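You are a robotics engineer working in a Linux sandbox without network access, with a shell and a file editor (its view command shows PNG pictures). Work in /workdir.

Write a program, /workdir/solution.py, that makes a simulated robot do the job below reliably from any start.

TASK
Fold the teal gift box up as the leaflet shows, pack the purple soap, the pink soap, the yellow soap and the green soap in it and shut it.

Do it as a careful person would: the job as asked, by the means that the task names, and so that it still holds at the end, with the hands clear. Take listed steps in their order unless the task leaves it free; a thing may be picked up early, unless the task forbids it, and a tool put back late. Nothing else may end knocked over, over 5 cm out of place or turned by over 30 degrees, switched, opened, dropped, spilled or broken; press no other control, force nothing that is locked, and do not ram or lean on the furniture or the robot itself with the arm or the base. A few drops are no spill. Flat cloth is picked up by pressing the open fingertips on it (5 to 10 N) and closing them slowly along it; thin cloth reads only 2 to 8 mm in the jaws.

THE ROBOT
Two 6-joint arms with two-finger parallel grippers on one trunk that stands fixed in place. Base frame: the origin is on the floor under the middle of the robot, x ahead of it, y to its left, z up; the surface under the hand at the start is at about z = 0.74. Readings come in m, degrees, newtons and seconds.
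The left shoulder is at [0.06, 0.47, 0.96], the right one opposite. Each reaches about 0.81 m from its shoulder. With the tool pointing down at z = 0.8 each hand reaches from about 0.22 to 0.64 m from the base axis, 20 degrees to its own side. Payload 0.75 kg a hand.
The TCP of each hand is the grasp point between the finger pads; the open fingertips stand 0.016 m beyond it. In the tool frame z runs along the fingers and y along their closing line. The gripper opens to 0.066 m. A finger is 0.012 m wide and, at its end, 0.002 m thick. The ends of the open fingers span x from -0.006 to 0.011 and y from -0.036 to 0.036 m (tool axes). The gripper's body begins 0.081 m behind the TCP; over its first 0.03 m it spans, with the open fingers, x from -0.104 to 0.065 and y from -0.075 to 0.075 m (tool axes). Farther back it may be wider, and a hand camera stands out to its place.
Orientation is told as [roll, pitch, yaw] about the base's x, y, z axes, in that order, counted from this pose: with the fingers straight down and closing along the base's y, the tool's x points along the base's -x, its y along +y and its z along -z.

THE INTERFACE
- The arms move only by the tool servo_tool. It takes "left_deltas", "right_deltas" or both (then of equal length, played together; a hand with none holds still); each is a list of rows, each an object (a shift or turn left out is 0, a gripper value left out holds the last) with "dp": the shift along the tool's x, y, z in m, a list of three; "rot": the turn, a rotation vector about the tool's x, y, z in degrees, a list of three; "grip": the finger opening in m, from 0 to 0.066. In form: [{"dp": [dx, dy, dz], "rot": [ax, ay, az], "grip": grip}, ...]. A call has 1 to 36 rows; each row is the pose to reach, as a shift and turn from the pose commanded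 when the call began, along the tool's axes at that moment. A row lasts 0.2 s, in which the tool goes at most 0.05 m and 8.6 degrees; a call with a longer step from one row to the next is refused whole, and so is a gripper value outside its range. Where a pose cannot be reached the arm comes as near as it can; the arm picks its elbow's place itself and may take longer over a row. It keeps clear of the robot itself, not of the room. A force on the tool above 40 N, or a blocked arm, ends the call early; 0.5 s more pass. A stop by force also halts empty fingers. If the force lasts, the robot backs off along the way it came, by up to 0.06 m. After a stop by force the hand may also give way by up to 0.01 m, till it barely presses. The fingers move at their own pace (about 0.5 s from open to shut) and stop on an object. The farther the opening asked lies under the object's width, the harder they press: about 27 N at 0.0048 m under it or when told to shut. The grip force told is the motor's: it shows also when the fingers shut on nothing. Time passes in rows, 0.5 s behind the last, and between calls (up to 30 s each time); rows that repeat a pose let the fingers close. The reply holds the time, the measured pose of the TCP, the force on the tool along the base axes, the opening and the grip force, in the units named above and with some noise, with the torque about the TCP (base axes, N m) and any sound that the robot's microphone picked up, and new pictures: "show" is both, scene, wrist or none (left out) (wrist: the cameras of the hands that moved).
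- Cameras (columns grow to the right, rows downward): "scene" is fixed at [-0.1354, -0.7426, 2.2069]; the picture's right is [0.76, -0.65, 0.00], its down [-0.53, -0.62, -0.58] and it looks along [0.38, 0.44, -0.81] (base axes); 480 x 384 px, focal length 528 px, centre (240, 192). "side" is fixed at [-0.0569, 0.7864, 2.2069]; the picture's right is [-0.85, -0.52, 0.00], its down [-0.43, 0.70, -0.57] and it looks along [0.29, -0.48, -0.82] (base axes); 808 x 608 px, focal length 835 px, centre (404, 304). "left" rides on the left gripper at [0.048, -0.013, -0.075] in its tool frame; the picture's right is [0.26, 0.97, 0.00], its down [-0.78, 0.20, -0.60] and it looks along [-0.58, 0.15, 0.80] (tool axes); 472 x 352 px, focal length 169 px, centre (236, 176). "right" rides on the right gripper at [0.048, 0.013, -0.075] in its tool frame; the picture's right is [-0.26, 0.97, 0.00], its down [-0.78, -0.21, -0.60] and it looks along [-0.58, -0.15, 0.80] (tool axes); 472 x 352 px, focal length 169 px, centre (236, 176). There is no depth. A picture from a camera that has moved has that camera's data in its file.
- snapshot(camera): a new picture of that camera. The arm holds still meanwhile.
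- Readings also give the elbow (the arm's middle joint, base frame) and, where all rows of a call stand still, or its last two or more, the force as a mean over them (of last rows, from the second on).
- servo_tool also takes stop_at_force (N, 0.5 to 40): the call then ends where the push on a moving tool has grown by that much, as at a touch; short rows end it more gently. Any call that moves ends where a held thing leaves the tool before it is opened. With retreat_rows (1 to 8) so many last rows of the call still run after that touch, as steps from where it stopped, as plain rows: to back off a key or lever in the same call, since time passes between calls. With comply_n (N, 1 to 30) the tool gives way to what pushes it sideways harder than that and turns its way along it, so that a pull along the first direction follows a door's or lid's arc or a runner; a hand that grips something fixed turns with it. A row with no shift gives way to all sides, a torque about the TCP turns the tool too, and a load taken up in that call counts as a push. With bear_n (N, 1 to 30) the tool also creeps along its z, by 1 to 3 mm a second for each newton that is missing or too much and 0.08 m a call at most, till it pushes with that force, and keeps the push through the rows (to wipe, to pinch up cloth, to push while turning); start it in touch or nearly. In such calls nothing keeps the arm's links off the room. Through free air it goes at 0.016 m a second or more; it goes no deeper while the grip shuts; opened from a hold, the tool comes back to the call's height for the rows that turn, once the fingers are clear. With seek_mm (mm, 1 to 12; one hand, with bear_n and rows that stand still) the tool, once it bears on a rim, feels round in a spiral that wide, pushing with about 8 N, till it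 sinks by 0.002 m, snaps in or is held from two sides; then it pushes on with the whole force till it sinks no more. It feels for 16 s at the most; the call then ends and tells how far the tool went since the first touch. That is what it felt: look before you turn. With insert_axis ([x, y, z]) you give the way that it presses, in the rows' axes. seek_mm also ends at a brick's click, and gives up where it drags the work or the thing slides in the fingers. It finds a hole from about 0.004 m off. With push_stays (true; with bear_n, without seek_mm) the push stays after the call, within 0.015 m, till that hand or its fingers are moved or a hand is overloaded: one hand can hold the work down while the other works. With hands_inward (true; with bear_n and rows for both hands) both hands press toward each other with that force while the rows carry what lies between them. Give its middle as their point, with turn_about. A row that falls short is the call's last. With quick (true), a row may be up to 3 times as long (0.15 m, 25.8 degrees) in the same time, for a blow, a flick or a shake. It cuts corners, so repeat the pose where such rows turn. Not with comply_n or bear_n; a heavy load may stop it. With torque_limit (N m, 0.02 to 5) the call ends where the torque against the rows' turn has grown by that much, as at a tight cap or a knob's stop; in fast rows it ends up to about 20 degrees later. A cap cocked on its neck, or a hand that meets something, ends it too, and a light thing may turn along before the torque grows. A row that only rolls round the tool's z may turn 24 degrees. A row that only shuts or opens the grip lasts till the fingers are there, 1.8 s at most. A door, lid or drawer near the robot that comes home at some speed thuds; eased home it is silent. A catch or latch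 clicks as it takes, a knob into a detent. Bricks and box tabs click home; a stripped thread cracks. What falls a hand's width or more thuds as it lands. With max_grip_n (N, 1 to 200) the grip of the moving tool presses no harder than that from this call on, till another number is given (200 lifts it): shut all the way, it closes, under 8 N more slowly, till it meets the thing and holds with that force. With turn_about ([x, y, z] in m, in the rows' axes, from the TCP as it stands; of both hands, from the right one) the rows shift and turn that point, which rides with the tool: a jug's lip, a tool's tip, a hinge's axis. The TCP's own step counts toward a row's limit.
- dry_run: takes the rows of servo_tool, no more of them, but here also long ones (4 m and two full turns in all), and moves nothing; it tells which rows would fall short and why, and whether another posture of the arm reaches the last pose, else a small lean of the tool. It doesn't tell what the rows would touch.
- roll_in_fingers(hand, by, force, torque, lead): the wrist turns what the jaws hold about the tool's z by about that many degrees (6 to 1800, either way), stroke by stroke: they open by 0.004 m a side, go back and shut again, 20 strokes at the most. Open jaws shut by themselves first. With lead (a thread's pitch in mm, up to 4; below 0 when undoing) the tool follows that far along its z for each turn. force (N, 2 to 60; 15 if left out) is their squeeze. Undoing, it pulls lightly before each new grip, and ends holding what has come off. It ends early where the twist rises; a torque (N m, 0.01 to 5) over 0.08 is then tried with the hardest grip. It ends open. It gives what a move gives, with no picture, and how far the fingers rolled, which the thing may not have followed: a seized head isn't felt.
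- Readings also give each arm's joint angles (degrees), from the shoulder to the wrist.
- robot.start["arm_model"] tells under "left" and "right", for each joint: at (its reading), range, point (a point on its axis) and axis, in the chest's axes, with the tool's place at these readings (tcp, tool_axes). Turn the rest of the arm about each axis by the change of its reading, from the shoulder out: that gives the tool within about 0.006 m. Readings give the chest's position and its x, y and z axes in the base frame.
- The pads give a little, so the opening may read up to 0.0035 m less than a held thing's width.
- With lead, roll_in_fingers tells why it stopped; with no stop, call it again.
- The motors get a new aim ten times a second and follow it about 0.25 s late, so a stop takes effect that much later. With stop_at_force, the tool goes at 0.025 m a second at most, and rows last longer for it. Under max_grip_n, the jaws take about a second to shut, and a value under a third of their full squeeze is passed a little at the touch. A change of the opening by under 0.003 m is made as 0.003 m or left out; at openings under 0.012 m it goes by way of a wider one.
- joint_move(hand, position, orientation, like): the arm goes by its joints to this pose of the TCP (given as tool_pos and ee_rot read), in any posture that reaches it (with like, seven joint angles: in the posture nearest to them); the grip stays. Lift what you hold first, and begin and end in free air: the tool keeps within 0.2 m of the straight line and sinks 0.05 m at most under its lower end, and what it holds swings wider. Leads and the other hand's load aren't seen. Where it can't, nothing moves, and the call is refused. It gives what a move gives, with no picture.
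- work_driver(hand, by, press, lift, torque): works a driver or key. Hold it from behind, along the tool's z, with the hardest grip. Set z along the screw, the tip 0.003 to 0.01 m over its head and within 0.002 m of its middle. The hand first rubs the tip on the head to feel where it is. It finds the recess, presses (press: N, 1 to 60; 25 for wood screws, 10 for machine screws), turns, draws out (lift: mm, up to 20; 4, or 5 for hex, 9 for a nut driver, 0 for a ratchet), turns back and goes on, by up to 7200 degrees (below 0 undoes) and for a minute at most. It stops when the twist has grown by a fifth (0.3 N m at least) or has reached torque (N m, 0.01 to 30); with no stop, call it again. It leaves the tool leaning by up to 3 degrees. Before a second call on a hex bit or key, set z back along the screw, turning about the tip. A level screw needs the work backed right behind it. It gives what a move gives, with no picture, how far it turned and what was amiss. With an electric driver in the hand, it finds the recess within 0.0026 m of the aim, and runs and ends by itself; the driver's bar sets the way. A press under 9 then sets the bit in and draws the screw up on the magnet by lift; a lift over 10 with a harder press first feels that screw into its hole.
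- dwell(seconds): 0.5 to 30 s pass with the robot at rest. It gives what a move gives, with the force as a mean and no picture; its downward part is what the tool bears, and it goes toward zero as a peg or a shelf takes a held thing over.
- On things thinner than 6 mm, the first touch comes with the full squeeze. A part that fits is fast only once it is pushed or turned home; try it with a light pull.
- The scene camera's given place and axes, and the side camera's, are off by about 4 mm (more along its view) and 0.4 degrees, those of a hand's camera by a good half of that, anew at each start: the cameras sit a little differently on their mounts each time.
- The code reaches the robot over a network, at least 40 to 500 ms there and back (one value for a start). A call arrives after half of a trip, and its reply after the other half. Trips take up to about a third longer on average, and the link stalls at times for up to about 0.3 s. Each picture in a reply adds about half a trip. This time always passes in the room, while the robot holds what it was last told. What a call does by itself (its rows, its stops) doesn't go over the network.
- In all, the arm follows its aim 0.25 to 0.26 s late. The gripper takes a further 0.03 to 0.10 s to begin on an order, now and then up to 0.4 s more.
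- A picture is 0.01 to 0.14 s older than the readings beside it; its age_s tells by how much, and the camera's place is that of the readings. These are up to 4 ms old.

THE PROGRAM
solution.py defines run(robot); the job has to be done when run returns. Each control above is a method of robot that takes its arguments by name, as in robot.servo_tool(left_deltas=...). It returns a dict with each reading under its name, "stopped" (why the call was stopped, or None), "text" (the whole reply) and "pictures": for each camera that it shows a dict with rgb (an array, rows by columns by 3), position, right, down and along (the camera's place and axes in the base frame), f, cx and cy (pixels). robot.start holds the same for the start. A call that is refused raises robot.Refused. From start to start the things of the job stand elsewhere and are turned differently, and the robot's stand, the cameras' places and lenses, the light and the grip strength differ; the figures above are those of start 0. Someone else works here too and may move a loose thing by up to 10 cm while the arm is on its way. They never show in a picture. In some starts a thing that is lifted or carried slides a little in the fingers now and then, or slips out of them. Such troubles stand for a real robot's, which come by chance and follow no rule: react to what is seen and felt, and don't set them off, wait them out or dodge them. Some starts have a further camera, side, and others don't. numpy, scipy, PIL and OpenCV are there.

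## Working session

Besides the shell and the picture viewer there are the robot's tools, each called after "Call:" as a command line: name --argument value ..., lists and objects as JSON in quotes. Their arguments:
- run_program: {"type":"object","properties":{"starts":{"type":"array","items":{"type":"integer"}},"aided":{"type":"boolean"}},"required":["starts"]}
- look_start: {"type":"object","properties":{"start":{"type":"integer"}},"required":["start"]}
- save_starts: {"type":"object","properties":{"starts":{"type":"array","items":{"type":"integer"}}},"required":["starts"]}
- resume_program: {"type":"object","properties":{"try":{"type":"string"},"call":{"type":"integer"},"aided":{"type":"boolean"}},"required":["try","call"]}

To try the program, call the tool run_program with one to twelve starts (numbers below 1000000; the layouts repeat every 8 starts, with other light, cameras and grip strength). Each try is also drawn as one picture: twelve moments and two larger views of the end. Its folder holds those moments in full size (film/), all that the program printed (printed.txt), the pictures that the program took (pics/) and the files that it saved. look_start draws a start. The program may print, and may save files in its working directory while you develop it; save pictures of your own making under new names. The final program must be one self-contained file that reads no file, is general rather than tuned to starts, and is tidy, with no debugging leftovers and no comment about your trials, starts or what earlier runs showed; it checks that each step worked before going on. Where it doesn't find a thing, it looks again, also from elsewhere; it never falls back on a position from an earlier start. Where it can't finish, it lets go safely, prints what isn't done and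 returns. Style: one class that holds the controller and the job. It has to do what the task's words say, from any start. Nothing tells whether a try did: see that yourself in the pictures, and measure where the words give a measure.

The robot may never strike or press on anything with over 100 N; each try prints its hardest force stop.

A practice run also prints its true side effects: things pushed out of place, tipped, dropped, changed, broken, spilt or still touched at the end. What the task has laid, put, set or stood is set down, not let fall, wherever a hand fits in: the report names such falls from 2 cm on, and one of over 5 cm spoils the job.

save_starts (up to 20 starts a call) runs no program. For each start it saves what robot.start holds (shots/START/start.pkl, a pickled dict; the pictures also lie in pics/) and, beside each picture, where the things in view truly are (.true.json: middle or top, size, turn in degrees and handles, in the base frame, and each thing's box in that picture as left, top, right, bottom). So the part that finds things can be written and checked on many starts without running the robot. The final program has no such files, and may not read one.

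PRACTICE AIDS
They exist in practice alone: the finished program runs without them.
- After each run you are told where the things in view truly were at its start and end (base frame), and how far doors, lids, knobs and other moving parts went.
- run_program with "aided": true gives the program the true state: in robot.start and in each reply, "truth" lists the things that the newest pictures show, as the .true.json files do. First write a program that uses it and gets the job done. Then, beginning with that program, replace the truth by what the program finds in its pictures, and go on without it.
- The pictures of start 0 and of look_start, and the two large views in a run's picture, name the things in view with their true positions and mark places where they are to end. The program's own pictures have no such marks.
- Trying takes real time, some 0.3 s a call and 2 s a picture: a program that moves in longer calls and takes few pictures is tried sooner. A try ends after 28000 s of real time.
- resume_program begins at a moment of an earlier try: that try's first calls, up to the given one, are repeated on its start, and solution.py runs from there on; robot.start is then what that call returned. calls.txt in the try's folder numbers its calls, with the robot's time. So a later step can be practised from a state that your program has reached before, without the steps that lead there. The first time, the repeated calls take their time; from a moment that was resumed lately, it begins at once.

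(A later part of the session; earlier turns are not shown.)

```bash
cd /workdir; cat dev/p2_cal.py
```

```text
    # ---- cameras ----

    @staticmethod
    def nominal_mount(hand):
        sign = SIGN[hand]
        return (np.array([0.0474, -sign * 0.0127, -0.0746]),
                np.array([[sign * 0.2565, 0.9665, 0.0], [-0.7755, sign * 0.2058, -0.5968],
                          [-0.5768, sign * 0.1531, 0.8024]]))

    def shot(self, camera, reply=None):
        """A picture with what is needed to place its camera."""
        picture = (reply or self.call("snapshot", camera=camera))["pictures"][camera]
        shot = {"camera": camera, "rgb": picture["rgb"], "f": picture["f"],
                "centre": np.array([picture["cx"], picture["cy"]], float),
                "position": np.array(picture["position"]),
                "axes": np.array([picture["right"], picture["down"], picture["along"]])}
        if camera in HANDS:
            shot["joints"] = self.read_joints(camera)
            shot["width"] = self.reading[camera + "_gripper_width"]
        return shot

    def tool_view(self, shot, mount):
        position, axes = self.nominal_mount(shot["camera"])
        return dict(shot, position=position + mount[:3] / 1000, axes=axes @ from_vector(np.radians(mount[3:])).T)

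    def view(self, shot, offset=None, error=None):
        """The shot with its camera where it truly was; error is a further shift (mm) and turn (degrees)."""
        hand = shot["camera"]
        position, axes = shot["position"], shot["axes"]
        if hand in HANDS:
            local = self.tool_view(shot, self.mount[hand])
            at, tool = self.links(hand, shot["joints"] + (self.offset[hand] if offset is None else offset))[:2]
            position, axes = at + tool @ local["position"], local["axes"] @ tool.T
        if error is not None:
            position, axes = position + error[:3] / 1000, axes @ from_vector(np.radians(error[3:])).T
        return dict(shot, position=position, axes=axes)

    def calibrate_mount(self, hand, shots):
        """Find how the hand camera sits on its mount from the outline of the open fingers."""
        points, along, inside = [], [], []
        for sign in (1, -1):
            for (start, end), count in zip(FINGER_EDGES, (24, 4, 20, 6)):
                flip, jaw = np.array([1, sign, 1]), shots[0]["width"] / 2 * Y
                points += [(start + part * (end - start) + jaw) * flip for part in np.linspace(0, 1, count)]
                along += [(end - start) * flip * 0.01] * count
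                inside += [(np.array([0, 0.006, min(-0.01, start[2] - 0.005)]) + jaw) * flip] * count
        points, along, inside = np.array(points), np.array(along), np.array(inside)

        def outline(mount):
            view = self.tool_view(shots[0], mount)
            pixels = project(view, points)
            normals = (project(view, points + along) - pixels) @ [[0, 1], [-1, 0]]
            normals *= np.sign(((pixels - project(view, inside)) * normals).sum(1))[:, None]
            return pixels, normals / np.linalg.norm(normals, axis=1)[:, None]

        mount = np.zeros(6)
        for reach in (16, 10, 5, 3, 2):
            pixels, normals = outline(mount)
            offsets = np.arange(-reach - 3, reach + 3.01, 0.25)
            found = []
            for shot in shots:
                light = profiles(shot["rgb"] @ np.float32([0.3, 0.59, 0.11]), pixels, normals, offsets)
                rise = np.nan_to_num(light[:, 16:-8] - light[:, 8:-16]) * (light[:, :-24] < 90)
                height, place = peaks(rise, offsets[12:-12])
                found.append((pixels + place[:, None] * normals, height > 20))

            def residuals(trial):
                at, across = outline(trial)
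                gaps = [((target - at) * across).sum(1)[good] for target, good in found]
                return np.r_[soften(np.concatenate(gaps) / 0.5, max(reach / 3, 1)), trial / [2, 2, 2, 0.25, 0.25, 0.25]]

            mount = least_squares(residuals, mount).x
        self.mount[hand] = mount

    # ---- the flat blank ----

    @staticmethod
    def colours(rgb):
        """How teal and how much like bare wood each pixel is."""
        red, green, blue = np.moveaxis(rgb.astype(np.float32), 2, 0)
        total = red + green + blue + 30
        teal = (np.minimum(green, blue) - red - 1.5 * np.maximum(green - blue - 0.04 * total, 0)) / total
        return teal, np.minimum((red - blue) / total, (red - 70) / 300)

    @staticmethod
    def blank_distance():
        """Signed distance to the flat blank's outline on a 1 mm grid about the box frame's origin."""
        mask = cv2.morphologyEx((BLANK > 0).astype(np.uint8), cv2.MORPH_CLOSE, np.ones((5, 5), np.uint8))
        return (cv2.distanceTransform(1 - mask, cv2.DIST_L2, 5) - cv2.distanceTransform(mask, cv2.DIST_L2, 5)) / 1000

    def find_blank(self, shots):
        """The blank's rough place: where it covers the most teal and the least wood in the fixed cameras."""
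        cell, height = 0.004, self.box[2]
        grid = np.stack(np.meshgrid(np.arange(0, 0.9, cell), np.arange(-0.6, 0.6, cell), [height], indexing="ij"), -1)
        score = 0
        for shot in shots:
            teal, wood = self.colours(shot["rgb"])
            pixels = project(shot, grid[:, :, 0]).astype(np.float32) - 0.5
            vote = (teal > 0.06).astype(np.float32) - (wood > 0.08)
            score = score + cv2.remap(vote, pixels[..., 0], pixels[..., 1], cv2.INTER_LINEAR)
        distance = self.blank_distance()
        local = np.stack(np.meshgrid(*[np.arange(-75, 76) * cell] * 2, indexing="ij"), -1)
        best = (-np.inf, None)
        for yaw in range(-90, 91, 2):
            index = np.round(local @ turn(Z, yaw)[:2, :2] * 1000 + 500).astype(int)
            gap = distance[index[..., 0], index[..., 1]]
            pattern = ((gap < 0) - 1.0 * ((gap >= 0) & (gap < 0.015))).astype(np.float32)
            match = cv2.filter2D(score, -1, pattern, borderType=cv2.BORDER_CONSTANT) / (gap < 0).sum()
            if match.max() > best[0]:
                best = (match.max(), np.r_[grid[np.unravel_index(match.argmax(), match.shape)][0], yaw])
        return best[1] if best[0] > 0.35 else None

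    def rough_offsets(self, hand, shots):
        """Joint offsets that lay the border between teal and wood roughly on the blank's outline."""
        distance = self.blank_distance()
        axes, origin = self.box_frame()
        borders = []
        for shot in shots:
            teal, wood = self.colours(shot["rgb"])
            near_wood = cv2.dilate((wood > 0.08).astype(np.uint8), np.ones((5, 5), np.uint8)) > 0
            pixels = np.argwhere((teal > 0.06) & near_wood)[::8, ::-1] + 0.5
            spots = on_level(self.view(shot), pixels, origin[2] + CARD)
            borders.append(pixels[np.linalg.norm(spots - origin, axis=1) < 0.33])

        def residuals(offset, scale):
            gaps = []
            for shot, pixels in zip(shots, borders):
                local = (on_level(self.view(shot, offset), pixels, origin[2] + CARD) - origin) @ axes
                gaps.append(map_coordinates(distance, local[:, :2].T * 1000 + 500, order=1, mode="nearest"))
            return np.r_[soften(np.concatenate(gaps) / 0.01, scale), offset / [1, 1, 1, 3, 3, 3]]

        for scale in (3, 1, 0.4):
            self.offset[hand] = least_squares(residuals, self.offset[hand], args=(scale,), diff_step=None).x

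    # ---- following the box as it is folded ----

    def votes(self, shots):
        """For each shot its view, and a thinned-out set of its teal (+1) and wood (-1) pixels."""
        samples = []
        for shot in shots:
            teal, wood = self.colours(cv2.resize(shot["rgb"], None, fx=0.2, fy=0.2, interpolation=cv2.INTER_AREA))
            vote = (teal > 0.06).astype(float) - (wood > 0.08)
            samples.append((self.view(shot), np.argwhere(vote)[:, ::-1] * 5 + 2.5, vote[vote != 0]))
        return samples

    @staticmethod
    def votes_covered(samples, box, folds):
        panels = placed_panels(box, folds)
        return np.concatenate([vote[covered(view, pixels, panels)] for view, pixels, vote in samples])

    def agreement(self, samples):
        """Near 1 where the model lies on teal, less where it lies on wood."""
        votes = self.votes_covered(samples, self.box, self.folds)
        return votes.sum() / (len(votes) + 20)

    def search_box(self, samples, boxes, guesses):
        """From the best of these places and each guess at some creases, move the
        model till it covers the most teal and the least wood."""
        unsure = list(guesses[0])

        def score(values):
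            return self.votes_covered(samples, values[:4], {**self.folds, **dict(zip(unsure, values[4:]))}).sum()

        def climb(values):
            best = score(values)
            for size in (8, 4, 2, 1, 2, 1):
                moved = True
                while moved:
                    moved = False
                    for step in np.vstack([steps, -steps]) * size:
                        trial = values + step
                        value = score(trial) if np.all(trial[4:] > -5) else best
                        if value > best + 2 * size:
                            best, values, moved = value, trial, True
            return values

        steps = np.delete(np.diag([0.002, 0.002, 0, 1.0] + [3.0] * len(unsure)), 2, 0)
        starts = [max((np.r_[box, [guess[name] for name in unsure]] for box in boxes), key=score) for guess in guesses]
        ends = [climb(start) for start in starts]
        values = ends[np.argmax([score(end) - 5 * rank for rank, end in enumerate(ends)])]
        self.box = values[:4]
        self.folds.update(zip(unsure, values[4:]))

    def rim_edges(self, view, panels, reach):
        """The rim points that are seen against the table: panel, point, pixel where it is, edge normal."""
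        index, local, outward = RIMS
        rotations, shifts = panels[0][index], panels[1][index]
        above = np.einsum("ni,ni->n", rotations[..., 2], view["position"] - shifts) > CARD / 2
        local = local + CARD * above[:, None] * Z

        def seen(points):
            return project(view, np.einsum("nij,nj->ni", rotations, points) + shifts)
        pixels = seen(local)
        normals = (seen(local + np.cross(outward, Z) * 0.001) - pixels) @ [[0, 1], [-1, 0]]
        normals *= np.sign(((seen(local + outward * 0.001) - pixels) * normals).sum(1))[:, None]
        normals /= np.linalg.norm(normals, axis=1)[:, None] + 1e-12
        strip = np.maximum(((seen(local * [1, 1, 0] + CARD * ~above[:, None] * Z) - pixels) * normals).sum(1), 0)
        beyond = pixels + (strip[:, None] + 3) * normals
        free = ~covered(view, beyond, panels) & ~covered(view, beyond + reach * normals, panels)
        free &= covered(view, pixels - 2.5 * normals, panels)
        offsets = np.arange(-reach - 4, reach + 4.01, 0.5)
        teal = np.nan_to_num(profiles(self.colours(view["rgb"])[0], pixels, normals, offsets))
        red = np.nan_to_num(profiles(view["rgb"][..., 0].astype(np.float32), beyond, normals, offsets))
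        fall = (teal[:, 6:-10] - teal[:, 10:-6]) * (teal[:, 2:-14] > 0.05) * (red[:, 10:-6] > 80)
        height, place = peaks(fall, offsets[8:-8])
        good = free & (height > 0.05)
        return index[good], local[good], (pixels + place[:, None] * normals)[good], normals[good]

    def fit_box(self, shots, unsure, spread, reaches):
        """Fit the box, its creases and the arms' joint offsets to its outline in hand pictures,
        and keep the angles of the unsure creases."""
        loose = {name: 10.0 if name in unsure else 4.0 for name, angle in self.folds.items() if angle or name in unsure}
        count = 16 + len(loose)
        spread = np.r_[spread["offset"], spread["offset"], spread["box"], list(loose.values()),
                       np.tile(spread["camera"], len(shots))]
        start = np.r_[self.calibrated["left"], self.calibrated["right"], self.box,
                      [self.folds[name] for name in loose], np.zeros(6 * len(shots))]
        used = [np.r_[6 * HANDS.index(shot["camera"]) + np.arange(6), 12:count, count + 6 * number + np.arange(6)]
                for number, shot in enumerate(shots)]

        def scene(own, shot):
            folds = {**self.folds, **dict(zip(loose, own[10:]))}
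            return self.view(shot, own[:6], own[-6:]), placed_panels(own[6:10], folds)

        def gaps(own, shot, edges):
            (view, (rotations, shifts)), (index, local, pixels, normals) = scene(own, shot), edges
            points = np.einsum("nij,nj->ni", rotations[index], local) + shifts[index]
            return ((project(view, points) - pixels) * normals).sum(1)

        values = np.r_[self.offset["left"], self.offset["right"], start[12:]]
        for reach in reaches:
            found = [self.rim_edges(*scene(values[part], shot), reach) for part, shot in zip(used, shots)]
            for _ in range(3):
                normal, slope, support = np.diag(spread ** -2.0), (values - start) / spread ** 2, 0
                for part, shot, edges in zip(used, shots, found):
                    gap = gaps(values[part], shot, edges)
                    jacobian = np.stack([(gaps(values[part] + nudge, shot, edges) - gap) / nudge.max()
                                         for nudge in np.diag(spread[part]) * 1e-3], 1)
                    weight = 1 / (1 + (gap / (reach / 4)) ** 2)
                    normal[np.ix_(part, part)] += jacobian.T @ (jacobian * weight[:, None])
                    slope[part] += jacobian.T @ (gap * weight)
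                    support += (np.abs(gap) < 1.5).sum()
                values = values - np.linalg.solve(normal, slope)
        for shot, part in zip(shots, used):
            self.offset[shot["camera"]] = values[part[:6]]
        self.box = values[12:16]
        self.folds.update((name, angle) for name, angle in zip(loose, values[16:]) if name in unsure)
        sd = np.sqrt(np.diag(np.linalg.inv(normal)))[12:count]
        return support, np.r_[sd[:4], [sd[4 + list(loose).index(name)] for name in unsure]], dict(zip(loose, values[16:]))

    def look(self, *guesses, helpers=()):
        """Find the box from where the hands are. Each guess holds angles that the same few creases may have."""
        guesses = guesses or ({},)
        shots = [self.shot(hand) for hand in HANDS]
        samples, last = self.votes(shots + [self.shot(camera) for camera in helpers]), self.box
        self.search_box(samples, [last], guesses)
        if self.agreement(samples) < 0.8:
            shifts = np.arange(-0.12, 0.121, 0.03)
            self.search_box(samples, [last + [x, y, 0, yaw] for x in shifts for y in shifts for yaw in (-40, -20, 0, 20, 40)], guesses)
        if self.agreement(samples) < 0.6:
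            self.box = last
            raise Trouble("the box is not seen")
        self.report_fit = self.agreement(samples), self.fit_box(shots, list(guesses[0]), LOOK_SPREAD, (8, 4, 2))
        for hand in HANDS:
            self.rebase(hand)
        return shots

    def inspect(self, *guesses):
        """Find the box from above; failing that, from the sides and with the help of the fixed cameras."""
        for pose, helpers in ((self.over_box, ()), (self.over_side, self.fixed_cameras()), (self.over_box, self.fixed_cameras())):
            if self.attempt(self.rise_to, pose):
                with suppress(Trouble):
                    return self.look(*guesses, helpers=helpers)
        raise Trouble("the box is not seen")

    def approach(self, goals, height=None):
        """Hover over the goals that a function gives, find the box from there, and go down to them."""
        for _ in range(3):
            self.travel({hand: self.raised(goal, height) for hand, goal in goals().items()}, height, hold=2)
            last = self.box
            self.look()
            if np.all(np.abs(self.box - last) < [0.02, 0.02, 1, 8]):
                self.travel(goals(), height)
                return
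            self.rise_to(self.over_box)
        raise Trouble("the box does not stay where it is")

    # ---- the table and the soaps ----

    def find_edge(self, shots):
        """The x at which the wood begins, beside the box."""
        xs, found = np.arange(0.19, 0.32, 0.001), []
        for shot in shots:
            ys = SIGN[shot["camera"]] * np.arange(0.2, 0.36, 0.005)
            pixels = project(self.view(shot), np.stack(np.meshgrid(xs, ys, self.box[2]), -1)[:, :, 0]).astype(np.float32) - 0.5
            wood = cv2.remap(self.colours(shot["rgb"])[1], pixels[..., 0], pixels[..., 1], cv2.INTER_LINEAR)
            height, place = peaks(np.median(wood[:, 6:] - wood[:, :-6], 0)[None], xs[3:-3])
            found += list(place[height > 0.03])
        if not found:
            raise Trouble("the table's edge is not seen")
        return np.mean(found)

    def soap_votes(self, rgb, name):
        """+1 where a picture has that soap's colour, -1 where it has another; the wood sets the white balance."""
        wood = rgb[self.colours(rgb)[1] > 0.08]
        gain = [1.0, 0.835, 0.62] / np.median(wood, 0) * np.median(wood[:, 0]) if len(wood) > 500 else 1.0
        hue, saturation, value = np.moveaxis(cv2.cvtColor((rgb * gain / 255).astype(np.float32), cv2.COLOR_RGB2HSV), 2, 0)
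        low, high = SOAP_HUES[name]
        coloured = (saturation > 0.2) & (value > 0.2)
        own = coloured & ((hue - low) % 360 < high - low) & ((saturation > 0.45) | (value > 0.8) | (name != "yellow"))
        return 2.0 * own - coloured

    def fit_soap(self, view, name, level):
        """The place at which a soap's outline covers most of its colour, and the share of it that does."""
        vote = self.soap_votes(view["rgb"], name)
        spots = on_level(view, np.argwhere(vote > 0)[:, ::-1] + 0.5, level + 0.014)[:, :2]
        counts, xs, ys = np.histogram2d(*spots.T, [np.arange(0.2, 0.8, 0.01), np.arange(-0.6, 0.6, 0.01)])
        counts = cv2.GaussianBlur(counts, (0, 0), 2.5)
        row, column = np.unravel_index(counts.argmax(), counts.shape)
        corners = SOAP * [[x, y, z] for x in (-0.5, 0.5) for y in (-0.5, 0.5) for z in (0, 1)]

        def inside(place):
            mask = np.zeros(vote.shape, np.uint8)
            outline = project(view, corners @ turn(Z, place[3]).T + place[:3]) - 0.5
            cv2.fillConvexPoly(mask, cv2.convexHull(np.round(np.clip(outline, -2000, 2000) * 16).astype(np.int32)), 1, shift=4)
            return vote[mask > 0]

        def score(place):
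            return inside(place).sum()

        shifts = np.arange(-0.015, 0.03, 0.01)
        place = max((np.array([xs[row] + x, ys[column] + y, level, yaw])
                     for x in shifts for y in shifts for yaw in range(-90, 90, 15)), key=score)
        steps = np.diag([0.001, 0.001, 0, 1.5])[[0, 1, 3]]
        for size in (8, 4, 4, 2, 2, 1, 1, 0.5):
            for step in steps * size:
                trials = place + np.arange(-2, 3)[:, None] * step
                scores = np.array([score(trial) for trial in trials])
                place = trials[scores == scores.max()].mean(0)
        place[3] = (place[3] + 90) % 180 - 90
        return place, (inside(place) > 0).sum() / (len(inside(place)) + 30)

    def find_soap(self, name, shots, lift=0.0):
        """Note where the soap is seen in these shots, that high over the table; tells whether it is seen at all."""
        fits = [self.fit_soap(self.view(shot), name, self.box[2] + lift) for shot in shots]
        best, share = max(fits, key=lambda fit: fit[1])
        self.report_soap = share
        if share > 0.25:
            alike = [place[:2] for place, share in fits if lift and share > 0.2 and np.linalg.norm((place - best)[:2]) < 0.035]
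            self.soaps[name] = np.r_[np.mean(alike or [best[:2]], 0), self.box[2], best[3]]
        return share > 0.25

    def find_soaps(self, names):
        """Look for these soaps over both sides of the table, then over the box, then with the fixed cameras."""
        for pose, cameras in ((self.over_side, HANDS), (self.over_box, HANDS), (self.over_box, self.fixed_cameras()),
                              (self.over_side, self.fixed_cameras())):
            self.rise_to(pose)
            shots = [self.shot(camera) for camera in cameras]
            names = [name for name in names if not self.find_soap(name, shots)]
            if not names:
                return
        raise Trouble("the %s soap is not seen" % names[0])

    def fixed_cameras(self):
        return [camera for camera in self.robot.start["pictures"] if camera not in HANDS]

    def survey(self):
        """Find the flat blank and the table's edge, and calibrate arms and hand cameras on the blank."""
        for pose, cameras in ((self.over_side, self.fixed_cameras()), (self.over_box, self.fixed_cameras() + list(HANDS))):
            self.both(lambda hand: [pose(hand)], hold=2, free=True)
            box = self.find_blank([self.view(self.shot(camera)) for camera in cameras])
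            if box is not None:
                break
        else:
            raise Trouble("the flat box is not seen")
        self.box, beside, shots = box, [self.shot(hand) for hand in HANDS], []
        self.report("rough", self.box)
        frame = np.array([max(box[0], 0.39), 0.5 * box[1], box[2], 0])
        poses = [partial(self.pose, tip=tip, yaw=yaw, lean=lean, toward=toward, frame=frame) for tip, yaw, lean, toward in (
            ((0, 0.15, 0.11), -90, 0, 90), ((-0.1, 0.13, 0.07), -45, 0, 90), ((0.07, 0.15, 0.07), -135, 15, 135),
            ((-0.08, 0.12, 0.07), 0, 30, 90), ((0, 0.16, 0.06), -90, 35, 90))]
        for pose in poses + [self.over_box]:
            reply = self.both(lambda hand: [pose(hand)], hold=2, show="wrist", free=True)
            shots += [self.shot(hand, reply) for hand in HANDS]
        for hand in HANDS:
            own = [shot for shot in shots if shot["camera"] == hand]
            self.calibrate_mount(hand, own)
            self.rough_offsets(hand, own)
        self.report("fit", self.fit_box(shots, (), SURVEY_SPREAD, (10, 6, 3, 2))[0], self.box)
        for hand in HANDS:
            self.rebase(hand)
        self.report("agree", min(self.agreement([sample]) for sample in self.votes(shots)))
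        if min(self.agreement([sample]) for sample in self.votes(shots)) < 0.8:
            raise Trouble("the pictures of the flat box do not agree")
        self.calibrated = dict(self.offset)
        self.edge = self.find_edge(beside)
        self.report("edge", self.edge)

    def report(self, *items):
        pass
```

```bash
cd /workdir; sed -n 1,250p dev/p4_fold.py
```

```text
    # ---- folding the tray ----

    def hold_down(self, hand, spot, force=10.0, yaw=-90, lean=25, height=None, frame=None):
        """Pin the card to the table with the fingertips."""
        def at(z, push=0):
            return self.pose(hand, (*spot, z), yaw, lean, grip=0.05, push=(0, 0, -push), frame=frame)
        self.travel({hand: at(0.02)}, height)
        self.follow({hand: [at(0.004), at(0.004, force)]})

    def shift_box(self, x, short=0.006, over=0.006):
        """Take the box between the outer fingers of both hands and slide it, square to the robot,
        to that distance from the table's edge, unless it is there within these margins."""
        def at(hand, z, squeeze=0.0, down=0.0, touch=True, frame=None):
            side = np.radians(self.folds[hand + " side"])
            y = 0.1129 + (max(0.04 * np.cos(side) - 0.01 * np.sin(side), 0) if touch else 0.04 * np.cos(side) + 0.008)
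            if self.folds[hand + " side"] > 10:
                z, down = z + 0.005, 0.0
            return self.pose(hand, (along, y, z), 0, 10, 90, 0.05, 1, (0, -squeeze, -down), frame)
        along = 0.03 if self.folds["left side"] < 45 else 0.0
        target = np.array([self.edge + x, 0, self.box[2], 0])
        aim = target.copy()
        for attempt in range(5):
            error = self.box - target
            if -short < error[0] < over and abs(error[1]) < 0.025 and abs(error[3]) < 3:
                return
            aim -= np.clip(error, -0.008, 0.008) * [attempt > 0, 0, 0, 0]
            self.approach(lambda: {hand: at(hand, 0.02, touch=False) for hand in HANDS})
            self.both(lambda hand: [at(hand, 0.001, touch=False), at(hand, 0, 0, 1.5, False), at(hand, 0, 0, 1), at(hand, 0, 3, 1)],
                      step=0.008)
            self.both(lambda hand: [at(hand, 0, 3, 1, frame=frame) for frame in np.linspace(self.box, aim, 4)], step=0.015, hold=2)
            self.box = aim.copy()
            self.both(lambda hand: [at(hand, 0), at(hand, 0.005, touch=False), at(hand, 0.05, touch=False)])
            self.inspect()
        raise Trouble("the box does not slide to its place")

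    def scoop(self, hand, x, y, z, toward=90, push=(0, 0, 0), frame=None):
        """The goal that puts the lower finger of the open, leaning hand there, pad up."""
        return self.pose(hand, (x, y, z), toward - 90, 45, toward, OPEN, 1, push, frame)

    def edge_scoop(self, hand, x, y, z, eased=0.0):
        """A scoop that fits between the table's edge and the robot's body; fully eased it is a plain one."""
        return self.pose(hand, (x, y, z), -15 + 12 * eased, 35 + 10 * eased, 60 + 27 * eased, OPEN, 1)

    def flap_arc(self, hand, x, crease, radius, angles, force=0.0, frame=None):
        """Goals that lead the lower fingertip round a crease along x, behind the flap."""
        goals = []
        for angle in angles:
            sin, cos = np.sin(np.radians(angle)), np.cos(np.radians(angle))
            push = force * np.array([0, -sin, cos])
            goals.append(self.scoop(hand, x, crease + radius * cos + 0.003 * sin,
                                    max(0.004, CARD / 2 + radius * sin - 0.003 * cos), 90, push, frame))
        return goals

    def start_side(self, hand):
        """Bend a side up a little by its front ear, which hangs over the table's edge."""
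        def at(y, z):
            return self.edge_scoop(hand, x, y, z)
        self.shift_box(0.043, 0.005, 0.006)
        x = self.edge - 0.028 - self.box[0]
        missing = max(self.room_missing(hand, at(y, -0.008)) for y in (0.165, 0.142))
        x += min(missing, 0.008)
        self.report("finger at", x, missing)
        self.approach(lambda: {hand: at(0.167, 0.01)})
        self.hold_down(OTHER[hand], (-0.005, 0.0))
        self.follow({hand: [at(0.165, -0.008), at(0.143, -0.008), at(0.137, 0.008), at(0.131, 0.022)]}, step=0.005)
        self.wait(2)
        self.report("side started")
        self.follow({hand: [at(0.14, 0.005), at(0.17, 0.005)]}, step=0.01)

    def fold_side(self, hand):
        """Get under a started side and bend it far over, from where it springs back nearly upright."""
        def arc(angles, force=0.0):
            return self.flap_arc(hand, 0, 0.1114, 0.03, angles, force)
        self.shift_box(0.05, 0.012, 0.1)
        self.approach(lambda: {hand: self.scoop(hand, 0, 0.167, 0.015)})
        self.hold_down(OTHER[hand], (0, 0))
        self.follow({hand: [self.scoop(hand, 0, 0.163, 0.004)] + arc(range(10, 101, 10), 2.5)}, step=0.01)
        self.steer({hand: arc((112, 122, 128, 130), 2.5)}, 2, step=0.01)
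        self.wait(10)
        self.report("side over")
        self.follow({hand: arc(range(120, 49, -10)) + [self.scoop(hand, 0, 0.155, 0.03)]}, step=0.01)

    def fold_ears(self, ears):
        """Take one hand's front ear and the other's back ear by their faces and swing them in."""
        def at(hand, angle, side=85, grip=None):
            end = -1 if "front" in ears[hand] else 1
            name = ears[hand].replace(hand, "left")
            rotation, shift = panel_poses({"left side": side, name: angle})[name]
            tip = rotation @ [end * 0.0937, 0.1284, CARD / 2] + shift
            lean = np.interp(angle, [50, 90, 130, 145], [0, 18, 18, 12])
            return self.pose(hand, tip, (end - 1) * 90 - end * angle, lean, 90 + end * (90 - angle), grip)
        self.shift_box(0.086, 0.012, 0.03)
        start = {hand: max(self.folds[ears[hand]], 0) for hand in HANDS}
        self.approach(lambda: {hand: at(hand, start[hand], 72, 0.042) for hand in HANDS})
        self.both(lambda hand: [at(hand, start[hand], 80, 0.02)])
        self.grasp(HANDS, 200, 0.0008, 0.005)
        self.both(lambda hand: [at(hand, angle) for angle in np.linspace(start[hand] + 10, 145, 14)], step=0.01)
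        self.wait(8)
        self.report("ear over")
        self.check_grip(HANDS, 0.0008, 0.005)
        self.both(lambda hand: [at(hand, angle, 80) for angle in range(135, 84, -10)], step=0.01)
        self.release(HANDS, 0.016)

    def raise_front(self, hand):
        """Lift the front wall, which hangs over the table's edge, from its side."""
        def at(angle, y):
            sin, cos = np.sin(np.radians(angle)), np.cos(np.radians(angle))
            return self.edge_scoop(hand, -0.0592 - radius * cos - 0.009 * sin, y, 0.058 * sin - 0.009 * cos, angle / 90)
        self.shift_box(0.086)
        radius = self.box[0] - 0.0592 - (self.edge - 0.031)
        missing = max(self.room_missing(hand, at(0, y)) for y in (0.128, 0.094))
        radius -= min(missing, 0.01)
        self.report("radius", radius, missing)
        self.approach(lambda: {hand: self.edge_scoop(hand, -0.0592 - radius, 0.13, 0.01)})
        self.hold_down(OTHER[hand], (0.025, 0.0), 15, yaw=90, lean=30)
        self.follow({hand: [at(0, 0.128), at(0, 0.1), at(10, 0.094)]}, step=0.005, hold=0)
        self.follow({hand: [at(angle, 0.094) for angle in range(20, 91, 10)]}, step=0.01)
        self.wait(5)
        self.report("front up")
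        self.follow({hand: [at(angle, 0.094) for angle in range(80, 29, -10)]
                     + [at(30, 0.135), self.edge_scoop(hand, -0.09, 0.16, 0.03)]}, step=0.01)

    def roll_front(self, hand):
        """Roll the inner wall over with the far finger while the other hand stands its side upright."""
        def side(y, z, lean, toward, grip, push=0):
            return self.pose(other, (0.025, y, z), 0, lean, toward, grip, push=(0, 0, -push))

        def at(x, z, grip, back, ahead=0.0, down=0.0):
            return self.pose(hand, (x, 0.045, z), -90, np.hypot(back, 18), np.degrees(np.arctan2(18, -back)), grip, 1,
                             (ahead, 0, -down))
        other = OTHER[hand]
        self.shift_box(0.143, 0.015, 0.02)
        self.approach(lambda: {other: side(0.116, 0.008, 9, 0, 0.042)}, 0.08)
        self.follow({other: [side(0.112, 0.007, 10, 8, 0.012)]})
        self.grasp([other], 200, 0.0008, 0.005)
        self.follow({other: [side(0.112, 0.004, 10, 8, 0, 15)]})
        self.folds[other + " side"] = 88
        self.travel({hand: at(-0.145, 0.045, 0, 0)}, 0.09)
        self.follow({hand: [at(*goal) for goal in (
            (-0.11, 0.055, 0, 8, 0.5), (-0.064, 0.074, 0.03, 12, 0.8), (-0.044, 0.072, 0.06, 15, 1.8, 0.5),
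            (-0.031, 0.062, 0.06, 22, 1.2, 1.5), (-0.024, 0.052, 0.042, 28, 1.5, 3))]}, step=0.004, swing=3)
        for goal in ((-0.021, 0.043, 0.043, 22, 2, 5), (-0.023, 0.031, 0.038, 12, 1.5, 7), (-0.031, 0.02, 0.029, 6, 1, 9),
                     (-0.04, 0.014, 0.02, 2, 1, 9), (-0.047, 0.012, 0.013, 0, 1, 8)):
            self.follow({hand: [at(*goal)]}, step=0.003, swing=3)
            self.report("roll")
        self.folds.update(front=90, top=58, inner=121)
        self.grasp([hand], 200, 0.006, 0.012)
        self.report("squeezed")

    def press_top(self, hand):
        """Bear on the ridge of the rolled wall with the shut fingers, a little under the arm's force limit."""
        def at(z, down=0.0):
            return self.pose(hand, (-0.0515, 0.07, z), 0, 27, 48, 0, push=(0, 0, -down))
        self.approach(lambda: {hand: at(0.058)}, 0.06)
        down = 10.0
        for _ in range(4):
            self.follow({hand: [at(0.042, down)]}, step=0.003, hold=3)
            self.report("press", down, self.reading[hand + "_contact_force"], self.tip(hand))
            missing = 33 - np.linalg.norm(self.reading[hand + "_contact_force"])
            if missing < 3:
                break
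            down += min(0.7 * missing, 8)
        self.wait(8)
        self.report("pressed")

    def lock_front(self, hand):
        """Roll the front wall over the ears and press its tabs home."""
        other = OTHER[hand]
        self.roll_front(hand)
        self.follow({other: [self.raised(self.goal[other], -1)]})
        self.release([other], 0.03)
        self.grasp([hand], 10, 0.006, 0.012)
        self.press_top(other)
        self.release([hand], 0.02)
        self.report("released")
        self.folds.update(top=85, inner=95)
        self.press_top(hand)

    # ---- folding the lid ----

    def pinch(self, hand, grip=None, frame=None):
        """The goal that has the front wall between the fingers."""
        return self.pose(hand, (-0.056, 0.045, 0.014), -90, 18, grip=grip, frame=frame)

    def take_tray(self, hand, x, y, yaw):
        """Grip the front wall and slide the box to that place."""
        self.approach(lambda: {hand: self.pinch(hand, 0.04)})
        self.grasp([hand], 200, 0.006, 0.014)
        start, self.box = self.box, np.array([x, y, self.box[2], yaw])
        self.follow({hand: [self.pinch(hand, frame=frame) for frame in np.linspace(start, self.box, 7)]}, step=0.012)
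        self.check_grip([hand], 0.006, 0.014)

    def move_tray(self, x, y, yaw):
        """Slide the tray to that place, unless it stands there."""
        for _ in range(4):
            if np.all(np.abs(self.box - [x, y, 0, yaw]) < [0.02, 0.02, 1, 6]):
                return
            self.take_tray("left", x, y, yaw)
            self.release(["left"], 0.035)
            self.inspect()
        raise Trouble("the box does not slide to its place")

    def get_under(self, hand, outside, inside):
        """Tip the tray with the other hand, which holds it, and slide a finger under the lid.
        Two functions give the finger's goals."""
        other = OTHER[hand]
        self.approach(lambda: {hand: outside()}, 0.07)
        axes, origin = self.box_frame()
        position, rotation = self.goal[other][:2]
        pivot, tip = origin - 0.0607 * axes[:, 0], turn(axes[:, 1], -10)
        self.follow({other: [(pivot + tip @ (position - pivot), tip @ rotation, None, np.zeros(3))]}, swing=3)
        self.report("tipped")
        self.follow({hand: [inside()]}, step=0.012)
        self.follow({other: [(position, rotation, None, -3 * Z)]}, swing=3)
        self.release([other], 0.035)

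    def sideways(self):
        """The frame, square to the robot, of the box that stands with its lid to the right."""
        return self.box + [0, 0, 0, 90]

    def fold_flap(self, hand, name, angle):
        """Bend a flap of the lid over to that angle, from which it springs back."""
        def frame():
            return self.sideways() if name == "tuck" else self.box

        def arc(angles, force=0.0):
            return self.flap_arc(hand, along, crease, 0.024, angles, force, frame())
        other = OTHER[hand]
        if name == "tuck":
            self.take_tray(other, self.edge + 0.135, 0.085, -90)
            along, crease, spot = -0.04, 0.2087, (0.04, -0.145)
        else:
            self.take_tray(other, self.edge + 0.1, SIGN[other] * 0.05, 0)
            along, crease, spot = 0.162, 0.107, (0.14, 0.0)
        self.get_under(hand, lambda: self.scoop(hand, along, crease + 0.05, 0.006, frame=frame()),
                       lambda: self.scoop(hand, along, crease + 0.018, 0.005, frame=frame()))
        self.hold_down(other, spot, 15, height=0.09, frame=frame())
        self.report("held")
        self.follow({hand: arc(np.linspace(30, angle - 30, 9), 2.5)}, step=0.01)
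        self.steer({hand: arc(angle - np.array([25, 12, 4, 0]), 2.5)}, 3, step=0.01)
        self.wait(10)
        self.report("flap over")
        self.follow({hand: arc(angle * np.linspace(1, 0.5, 7)) + [self.scoop(hand, along, crease + 0.025, 0.05, frame=frame())]},
                    step=0.01)

    def raise_back(self):
        """Lift the lid by its end till the back wall stands against the ears."""
        def at(y, z):
            return self.scoop("right", -0.035, y, z, frame=self.sideways())
```

```bash
cd /workdir; sed -n 250,480p dev/p4_fold.py; cat dev/dbg.py; cat dev/mk.sh dev/from.sh dev/full.py dev/part.py
```

```text
            return self.scoop("right", -0.035, y, z, frame=self.sideways())

        def arc(angles):
            return self.flap_arc("right", -0.035, 0.0592, 0.128, angles, 0.8, self.sideways())
        self.take_tray("left", self.edge + 0.135, 0.085, -90)
        self.get_under("right", lambda: at(0.242, 0.006), lambda: at(0.187, 0.006))
        self.hold_down("left", (0.04, 0.012), 12, yaw=90, frame=self.sideways())
        self.follow({"right": arc(range(10, 101, 10))}, step=0.012)
        self.wait(10)
        self.report("back up")
        self.folds["back"] = 45
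        self.follow({"right": arc(range(90, 39, -10)) + [at(0.21, 0.1)]}, step=0.012)

    def shut_lid(self):
        """The right hand brings the lid down; the left one bends the tuck in and, from the front wall, guides it."""
        def on_lid(back, lid, reach, lean, away=0.0):
            rotation, shift = panel_poses({"back": back, "lid": max(lid, rest["lid"])})["lid"]
            x, _, z = rotation @ [0.1003 + reach, 0, -0.003] + shift
            force = rotation[:, 2] * 0.1 / reach * (away == 0)
            return self.pose("right", (0, x + away, z), 0, lean, 90, OPEN, -1, (0, force[0], force[2]), self.sideways())

        def on_back(lean, ahead, down):
            return self.pose("right", (0, 0.0625, 0.03), 0, lean, 90, OPEN, 1, (0, -ahead, -down), self.sideways())

        def on_front(y, z, lean=25, grip=0.036, ahead=0.0):
            return self.pose("left", (0, y, z), 0, lean, 90, grip, 0, (0, -ahead, 0), self.sideways())
        self.move_tray(self.edge + 0.115, 0.03, -90)
        rest = dict(self.folds)
        self.approach(lambda: {"left": on_front(0.074, 0.02, 35, 0), "right": on_lid(rest["back"] - 5, 0, 0.095, 50, 0.04)})
        self.follow({"left": [on_front(0.064, 0.02, 35, 0)]})
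        self.follow({"right": [on_lid(rest["back"], 0, 0.095, 50), on_lid(65, 8, 0.095, 50), on_lid(88, 10, 0.09, 50)]}, step=0.008)
        goals = [on_lid(90, 25, 0.075, 48), on_lid(90, 40, 0.062, 45), on_lid(90, 53, 0.056, 42)]
        self.steer({"right": goals, "left": [on_front(0.064, 0.02, 35, 0)] * len(goals)}, 3, step=0.008)
        self.follow({"left": [on_front(0.085, 0.025, 35, 0), on_front(0.096, 0.058)], "right": [on_back(40, 0, 2)]}, step=0.01)
        self.report("ready")
        self.look({"back": 90, "lid": 55})
        self.steer({"left": [on_front(0.076, 0.055), on_front(0.065, 0.048, ahead=1.2), on_front(0.058, 0.043, ahead=1.2),
                             on_front(0.057, 0.033, ahead=1)],
                    "right": [on_back(40, ahead, 2) for ahead in (0, 1, 1.5, 1.5)]}, 2, step=0.008)
        self.grasp(["left"], 10, 0.007, 0.022)
        self.report("guide", self.width("left"), self.tip("left", -1))
        self.steer({"left": [on_front(0.056, 0.033, lean, 0, 1) for lean in (27, 33, 38, 38)],
                    "right": [on_back(lean, 1.5, down) for lean, down in ((33, 3), (27, 3.5), (22, 4), (20, 5))]}, 2, step=0.008)
        self.release(["left"], self.width("left") + 0.005)
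        self.follow({"left": [on_front(0.066, 0.055, 38, None), on_front(0.12, 0.07, 38, None)], "right": [on_back(20, 0, 5)]},
                    step=0.008)
        self.report("left out")
        self.follow({"right": [on_back(16, 0, 5), on_back(12, 0, 7)]}, step=0.008)
        self.wait(3)
        self.report("pressed")

    # ---- the soaps ----

    def take_soap(self, name):
        """Look at a soap from close by and grip it. Gives the hand, and a function that
        makes its goal with the soap that high over some frame."""
        def at(frame, height, grip=None, back=0.0):
            return self.pose(hand, (-back, 0, 0.007 + height), 0, lean, 180, grip, frame=frame)
        hand = "left" if self.soaps[name][1] > 0 else "right"
        for _ in range(3):
            soap = self.soaps[name]
            for lean in (15, 25, 35):
                if all(self.reaches(hand, at(soap + [0.01, 0, 0, 0], height)) for height in (0, 0.07)):
                    break
            self.travel({hand: at(soap, 0.06, OPEN, (lean - 15) / 1000)}, 0.07, hold=2)
            if not self.find_soap(name, [self.shot(hand)]):
                raise Trouble("the %s soap is not where it was" % name)
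            if np.linalg.norm((self.soaps[name] - soap)[:2]) < 0.025:
                break
        soap = self.soaps[name]
        in_box = np.all(np.abs(self.in_box_frame(soap)) < [0.06, 0.11])
        self.follow({hand: [at(soap, 0.03, 0.048 if in_box else 0.06), at(soap, CARD * in_box)]}, step=0.01, hold=2)
        self.grasp([hand], 15, 0.012, 0.045)
        self.carrier = hand
        return hand, at

    def in_box_frame(self, place):
        axes, origin = self.box_frame()
        return (axes.T @ (place[:3] - origin))[:2]

    def set_down(self, hand, goal):
        self.check_grip([hand], 0.012, 0.045)
        self.follow({hand: [goal]}, step=0.006, hold=2)
        self.carrier = None
        self.release([hand], self.width(hand) + 0.007)
        self.let_go(hand, 0.07)

    def in_the_way(self, name):
        x, y, _, yaw = self.soaps[name]
        return abs(y) - np.abs(turn(Z, yaw)[1]) @ SOAP / 2 < CLEAR

    def park_soap(self, name):
        """Set a soap down at the nearest free place beside the room that the folding needs."""
        hand, at = self.take_soap(name)
        soap, others = self.soaps[name], [place for other, place in self.soaps.items() if other != name]
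        places = [np.array([x, SIGN[hand] * y, soap[2], 0]) for x in self.edge + np.arange(0.07, 0.33, 0.02)
                  for y in CLEAR + np.arange(0.04, 0.2, 0.02)]
        free = [place for place in places if all(np.linalg.norm((place - other)[:2]) > 0.085 for other in others)]
        place = min(free, key=lambda place: np.linalg.norm((place - soap)[:2]))
        self.follow({hand: [at(soap, 0.025), at(place, 0.025)]}, step=0.015)
        self.set_down(hand, at(place, -0.001))

    def clear_table(self):
        """Find the soaps and move those that lie in the way."""
        for _ in range(8):
            self.find_soaps(list(SOAP_HUES))
            names = [name for name in SOAP_HUES if self.in_the_way(name)]
            if not names:
                return
            self.attempt(self.park_soap, names[0])
        raise Trouble("the soaps cannot be moved out of the way")

    def pack_soap(self, name, slot):
        """Carry a soap low to the tray's side, lift it over the wall and lay it in its slot."""
        def by_box(y):
            axes, origin = self.box_frame()
            return np.r_[origin + axes @ [0.004, y, CARD], self.box[3]]
        hand, at = self.take_soap(name)
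        soap = self.soaps[name]
        if abs(self.in_box_frame(soap)[1]) < 0.11:
            self.follow({hand: [at(soap, 0.051)]}, step=0.015)
        else:
            self.follow({hand: [at(soap, 0.025), at(by_box(SIGN[hand] * 0.21), 0.023)]}, step=0.015, hold=2)
            self.check_grip([hand], 0.012, 0.045)
            self.look()
            self.follow({hand: [at(by_box(SIGN[hand] * 0.16), height) for height in (0.023, 0.048)]}, step=0.015)
        self.follow({hand: [at(by_box(slot), 0.048)]}, step=0.015)
        self.set_down(hand, at(by_box(slot), -0.001))
        self.report("packed")

    def pack(self):
        """Lay the soaps in a row, from the tray's sides inward."""
        self.move_tray(self.edge + 0.105, 0, 0)
        self.find_soaps(list(SOAP_HUES))
        self.rise_to(self.over_box)
        for name in sorted(SOAP_HUES, key=lambda name: self.soaps[name][0]):
            free = [slot for slot in SLOTS if slot not in self.packed.values()]
            slot = free[0 if self.soaps[name][1] > 0 else -1]
            for _ in range(4):
                self.attempt(self.pack_soap, name, slot)
                if not self.find_soap(name, self.inspect(), CARD):
                    self.find_soaps([name])
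                    self.rise_to(self.over_box)
                self.report("in box", name, self.in_box_frame(self.soaps[name]) - [0.004, slot])
                if np.all(np.abs(self.in_box_frame(self.soaps[name]) - [0.004, slot]) < [0.018, 0.013]):
                    self.packed[name] = slot
                    break
            else:
                raise Trouble("the %s soap is not in the box" % name)

    # ---- the job ----

    def attempt(self, step, *arguments):
        """Try a step, and back off if it goes wrong; tells whether it ran through."""
        try:
            step(*arguments)
            return True
        except Trouble as trouble:
            print("%s: %s" % (step.__name__.replace("_", " "), trouble))
            self.back_off()
            return False

    def fold(self, wanted, slack, step, *arguments):
        """Repeat a step till its creases are seen at the wanted angles, less the slack at most."""
        for _ in range(4):
            before = {name: self.folds[name] for name in wanted}
            done = self.attempt(step, *arguments)
            self.inspect(*((wanted, before) if done else (before, wanted)))
            if all(self.folds[name] > angle - slack for name, angle in wanted.items()):
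                return
        raise Trouble("the %s does not stay folded" % " and the ".join(wanted))

    def prepare(self):
        if not any(self.attempt(self.survey) for _ in range(3)):
            raise Trouble("the flat box is not found")
        self.clear_table()
        self.inspect()

    def fold_sides(self):
        for hand in HANDS:
            self.fold({hand + " side": 20, hand + " front ear": 6}, 8, self.start_side, hand)
        for hand in HANDS:
            self.fold({hand + " side": 76}, 12, self.fold_side, hand)

    def fold_all_ears(self):
        for ears in (("left front ear", "right back ear"), ("left back ear", "right front ear")):
            self.fold(dict.fromkeys(ears, 85), 25, self.fold_ears, dict(zip(HANDS, ears)))

    def fold_front(self):
        self.fold({"front": 43}, 15, self.raise_front, "left")

    def lock(self):
        self.fold({"front": 90, "top": 90, "inner": 90}, 20, self.lock_front, "left")
        self.folds.update(dict.fromkeys([name for name in PANELS if "side" in name or name in ("front", "top", "inner")], 90))

    def fold_flaps(self):
        for hand in HANDS:
            self.fold({hand + " wing": 95}, 12, self.fold_flap, hand, hand + " wing", 165)
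        self.fold({"tuck": 72}, 15, self.fold_flap, "right", "tuck", 130)

    def fold_back(self):
        self.fold({"back": 45}, 15, self.raise_back)

    def shut(self):
        self.fold({"back": 87, "lid": 93, "tuck": 86}, 12, self.shut_lid)

    def stages(self):
        return (("find the box and the soaps", self.prepare), ("fold the sides up", self.fold_sides),
                ("fold the ears in", self.fold_all_ears), ("fold the front wall up", self.fold_front),
                ("roll the inner wall over", self.lock), ("fold the lid's flaps", self.fold_flaps),
                ("fold the back wall up", self.fold_back), ("pack the soaps", self.pack), ("shut the lid", self.shut))

    def work(self):
        stages = self.stages()
        for number, (_, stage) in enumerate(stages):
            try:
                stage()
            except Trouble as trouble:
                print("Giving up: %s. Not done: %s." % (trouble, ", ".join(name for name, _ in stages[number:])))
                self.back_off()
                self.attempt(self.rise_to, self.over_box)
                return
        print("The box is folded, packed and shut.")

import pickle, base64, traceback, time
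np.set_printoptions(precision=4,suppress=True,linewidth=220)
SHORT={'left side':'left side','right side':'right side','front wall':'front','wall top':'top','inner wall':'inner','back wall':'back','lid':'lid','lid flap':'tuck','left lid wing':'left wing','right lid wing':'right wing'}
def ab(n): return ''.join(w[0] for w in n.split()) if ' ' in n else n
class Dev(BoxPacker):
    def boot(s,state=None):
        s.log=[]; s.looks=[]; s.shots=[]; s.n=0; s.truth={}
        if state:
            d=pickle.loads(base64.b64decode(state)); s.__dict__.update(d)
            s.reading=dict(s.reading,**{k:v for k,v in s.robot.start.items()})
            s.robot.start['pictures']=dict.fromkeys(d.get('cams',('scene',)))
            if 'calibrated' not in d: s.calibrated=dict(s.offset)
            if not hasattr(s,'looks'): s.looks=[]
            if 'goal' not in d:
                s.goal={}; [s.rebase(h) for h in HANDS]
        s.note(s.robot.start)
    def note(s,r):
        for t in r.get('truth') or []:
            n=t['name'].replace('teal gift box ',''); s.truth[SHORT.get(n,n)]=dict(t,n=s.n)
    def call(s,control,**a):
        r=super().call(control,**a); s.n+=1; s.note(r)
        s.log.append(dict(n=s.n,r={k:v for k,v in r.items() if k!='pictures'},offset=dict(s.offset),aim=dict(s.aim),heading=dict(s.heading),box=s.box.copy(),folds=dict(s.folds)))
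        for l in r['text'].split('\n'):
            if any(w in l for w in('reach','sound','clear','click','short','hear','stopped')): print('  >',s.n,l[:160])
        return r
    def report(s,*a):
        if s.dry: return
        if len(a)==1 and s.truth: s.tr(a[0])
        else: print(s.n,*a)
    def play(s,tracks,**k):
        st={h:(s.aim[h]+s.offset[h],s.grip[h]) for h in HANDS}; worst={}
        for i in range(0,len(next(iter(tracks.values()))),1):
            for h,t in tracks.items(): st[h]=(t[i][0]+s.offset[h],t[i][1])
            if s.dry:
                for n,v in clearances(s,st,tracks if k.get('free') and i>2 else ()).items(): worst[n]=min(worst.get(n,1),v)
        bad={n:round(v*1000) for n,v in worst.items() if v<(.022 if 'j6' in n else .015 if 'table' in n else .012)}
        bad,s.lastbad={n:v for n,v in bad.items() if v<s.lastbad.get(n,99)-1},bad
        if bad: print('  !! call',s.n+1,traceback.extract_stack()[-3].name,traceback.extract_stack()[-4].name,bad)
        return super().play(tracks,**k)
    carrier=None; dry=False; shown={}; lastbad={}
    def soap(s,n):
        t=s.truth[n+' soap']; return np.r_[np.array(t['centre'][:2])+s.tdelta[:2],s.box[2],(t['yaw']+180)%180-90]
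    def ck(s,name):
        if s.dry: return
        s.cams=list(s.robot.start['pictures']); d={k:v for k,v in s.__dict__.items() if k not in('robot','log','looks','shots')}; d['reading']={k:v for k,v in s.reading.items() if k!='pictures'}
        pickle.dump(d,open(f'ck_{name}.pkl','wb')); print('== ck',name,'call',s.n,'t',s.reading['t'])
    def tr(s,tag=''):
        if s.dry: return
        b=s.truth.get('teal gift box'); 
        f=' '.join('%s=%.0f'%(''.join(w[0] for w in n.split()) if ' ' in n else n,t['now']) for n,t in sorted(s.truth.items()) if 'now' in t and t['n']==s.n and abs(t['now']-s.shown.get(n,0))>1.5)
        s.shown={**s.shown,**{n:t['now'] for n,t in s.truth.items() if 'now' in t and t['n']==s.n and abs(t['now']-s.shown.get(n,0))>1.5}}
        print(s.n,tag,'|',f,'|',(b['centre'],b['yaw']+90,b['tilt']) if b and b['n']==s.n else '','| err L',s.err('left'),'R',s.err('right'),'Ft %.1f %.1f'%(s.ft('left'),s.ft('right')))
    def shot(s,c,reply=None):
        r=super().shot(c,reply); s.shots.append(dict(r,n=s.n,truth=dict(s.truth),box=s.box.copy(),folds=dict(s.folds),offset=dict(s.offset))); return r
    def look(s,*g,**k):
        if s.dry:
            if g: s.folds.update(g[0])
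            return [None]
        b=s.box.copy(); r=super().look(*g,**k)
        e=''
        if s.truth:
            if not hasattr(s,'tdelta'): s.tdelta=s.box-s.tbox(); print('tdelta',s.tdelta)
            e=(s.box-s.tbox()-s.tdelta)*[1000,1000,1000,1]; e[3]=(e[3]+180)%360-180; e='err %s'%e[[0,1,3]].round(1)
        fr=[f.name for f in traceback.extract_stack()]; tag=fr[-2][:3]+':'+fr[-3]
        print(s.n,tag,'a%.2f n%d'%(s.report_fit[0],s.report_fit[1][0]),'mv',((s.box-b)*[1000,1000,1000,1])[[0,1,3]].round().astype(int),e,' '.join('%s=%.0f~%.0f(%s)'%(ab(n),s.folds[n],sd,s.truth.get(n,{}).get('now')) for n,sd in zip(g[0] if g else (),s.report_fit[1][1][4:])))
        return r
    def find_soap(s,n,shots,*a):
        if s.dry: return True
        r=super().find_soap(n,shots,*a); t=s.truth.get(n+' soap'); e=''
        if t and r and hasattr(s,'tdelta'):
            e=(s.soaps[n]-s.soap(n))*[1000,1000,0,1]; e[3]=(e[3]+90)%180-90; e='err %s'%e[[0,1,3]].round().astype(int)
        if a or len(shots)==1 or not r or s.report_soap<.45 or n not in s.told: print(s.n,n,'%.2f'%s.report_soap,s.soaps.get(n),e)
        s.told=s.told|{n}
        return r
    told=set()
    def survey(s):
        if s.dry: return
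        super().survey()
        if s.truth: s.tdelta=s.box-s.tbox(); print('tdelta',s.tdelta,'true edge',s.edge-s.tdelta[0])
    def check_grip(s,*a):
        if not s.dry: super().check_grip(*a)
    def ft(s,h):
        q=s.read_joints(h); c=s.solve_joints(h,*s.command[h],q)[0]; at,tool,P,A=s.links(h,q)
        m=np.cross(A[0],at+tool@TIP-P[0]); return (c-q)[0]*STIFFNESS[0]/np.linalg.norm(m)*np.sign(m[0])
    def tbox(s):
        A=[[0,0,0]];B=[s.truth['teal gift box']['centre']]
        T=panel_poses({n:t['now'] for n,t in s.truth.items() if 'now' in t})
        mid={'front ear':.1327,'back ear':.1327}
        for n,t in s.truth.items():
            if n in PANELS and t['n']==s.truth['teal gift box']['n'] and n in('left side','right side','front','back'):
                A.append([*PANELS[n][1],0]);B.append(t['pivot'])
        A=np.array(A)[:,:2];B=np.array(B)[:,:2];a=A-A.mean(0);b=B-B.mean(0)
        yaw=np.degrees(np.arctan2((a[:,0]*b[:,1]-a[:,1]*b[:,0]).sum(),(a*b).sum())) if len(A)>2 else s.truth['teal gift box']['yaw']+90
        return np.r_[B.mean(0)-turn(Z,yaw)[:2,:2]@A.mean(0),.74,yaw]
    def sync(s):
        if s.dry: return
        if not hasattr(s,'tdelta'): s.tdelta=s.box-s.tbox()
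        s.box=s.tbox()+s.tdelta
    def err(s,h):
        return np.round(1000*(s.true_pose(h)[0]-s.goal[h][0])).astype(int)
def job(s,first=0,last=8):
    for i,(n,f) in list(enumerate(s.stages()))[first:last+1]:
        f(); s.ck(str(i+1)); s.done=i+1
import builtins,io
_out=[]
def print(*a):
    t=' '.join(str(x) for x in a); _out.append(t)
    if 'clearances' in globals() or VERBOSE or any(w in t for w in('Trouble','Error','SUMMARY',': the ')) and not t.startswith('  >'): builtins.print(t[-300:] if 'Error' in t else t[:150])
VERBOSE=False
def run(robot):
    if STATE:
        s=Dev.__new__(Dev); s.robot=robot
    else: s=Dev(robot)
    s.boot(STATE); s.dry='clearances' in globals()
    if s.dry: robot.s=s
    try: main(s)
    except Trouble as t: print('Trouble',t)
    except Exception: print(traceback.format_exc()[-1500:])
    if not s.dry:
        print('SUMMARY done',getattr(s,'done',0),'calls',s.n,' '.join('%s=%.0f'%(ab(n),t['now']) for n,t in sorted(s.truth.items()) if 'now' in t)); open('out.txt','w').write('\n'.join(_out)+'\n')
    if not s.dry: pickle.dump(dict(shots=s.shots,calibrated=s.calibrated,tdelta=getattr(s,'tdelta',None),log=s.log,offset=s.offset,mount=s.mount,chain=s.chain,lag_data=s.lag_data),open('log.pkl','wb'))
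#!/bin/bash
# usage: mk.sh experiment.py [checkpoint.pkl]
cd /workdir
cat dev/p[0-9]_*.py dev/dbg.py $1 > solution.py
if [ -n "$2" ]; then echo "STATE='$(base64 -w0 $2)'" >> solution.py; python3 -c "import pickle;print('resume at call',pickle.load(open('$2','rb'))['n'])"; else echo "STATE=None" >> solution.py; fi
python3 -m py_compile solution.py
#!/bin/bash
# from.sh RUN K : build for resuming after stage K of that run
cd /workdir; printf "def main(s):\n    job(s,$2,${3:-8})\n" > dev/from.py; dev/mk.sh dev/from.py runs/$1*/ck_$2.pkl
def main(s):
    job(s)
def main(s):
    job(s,0,3)
```

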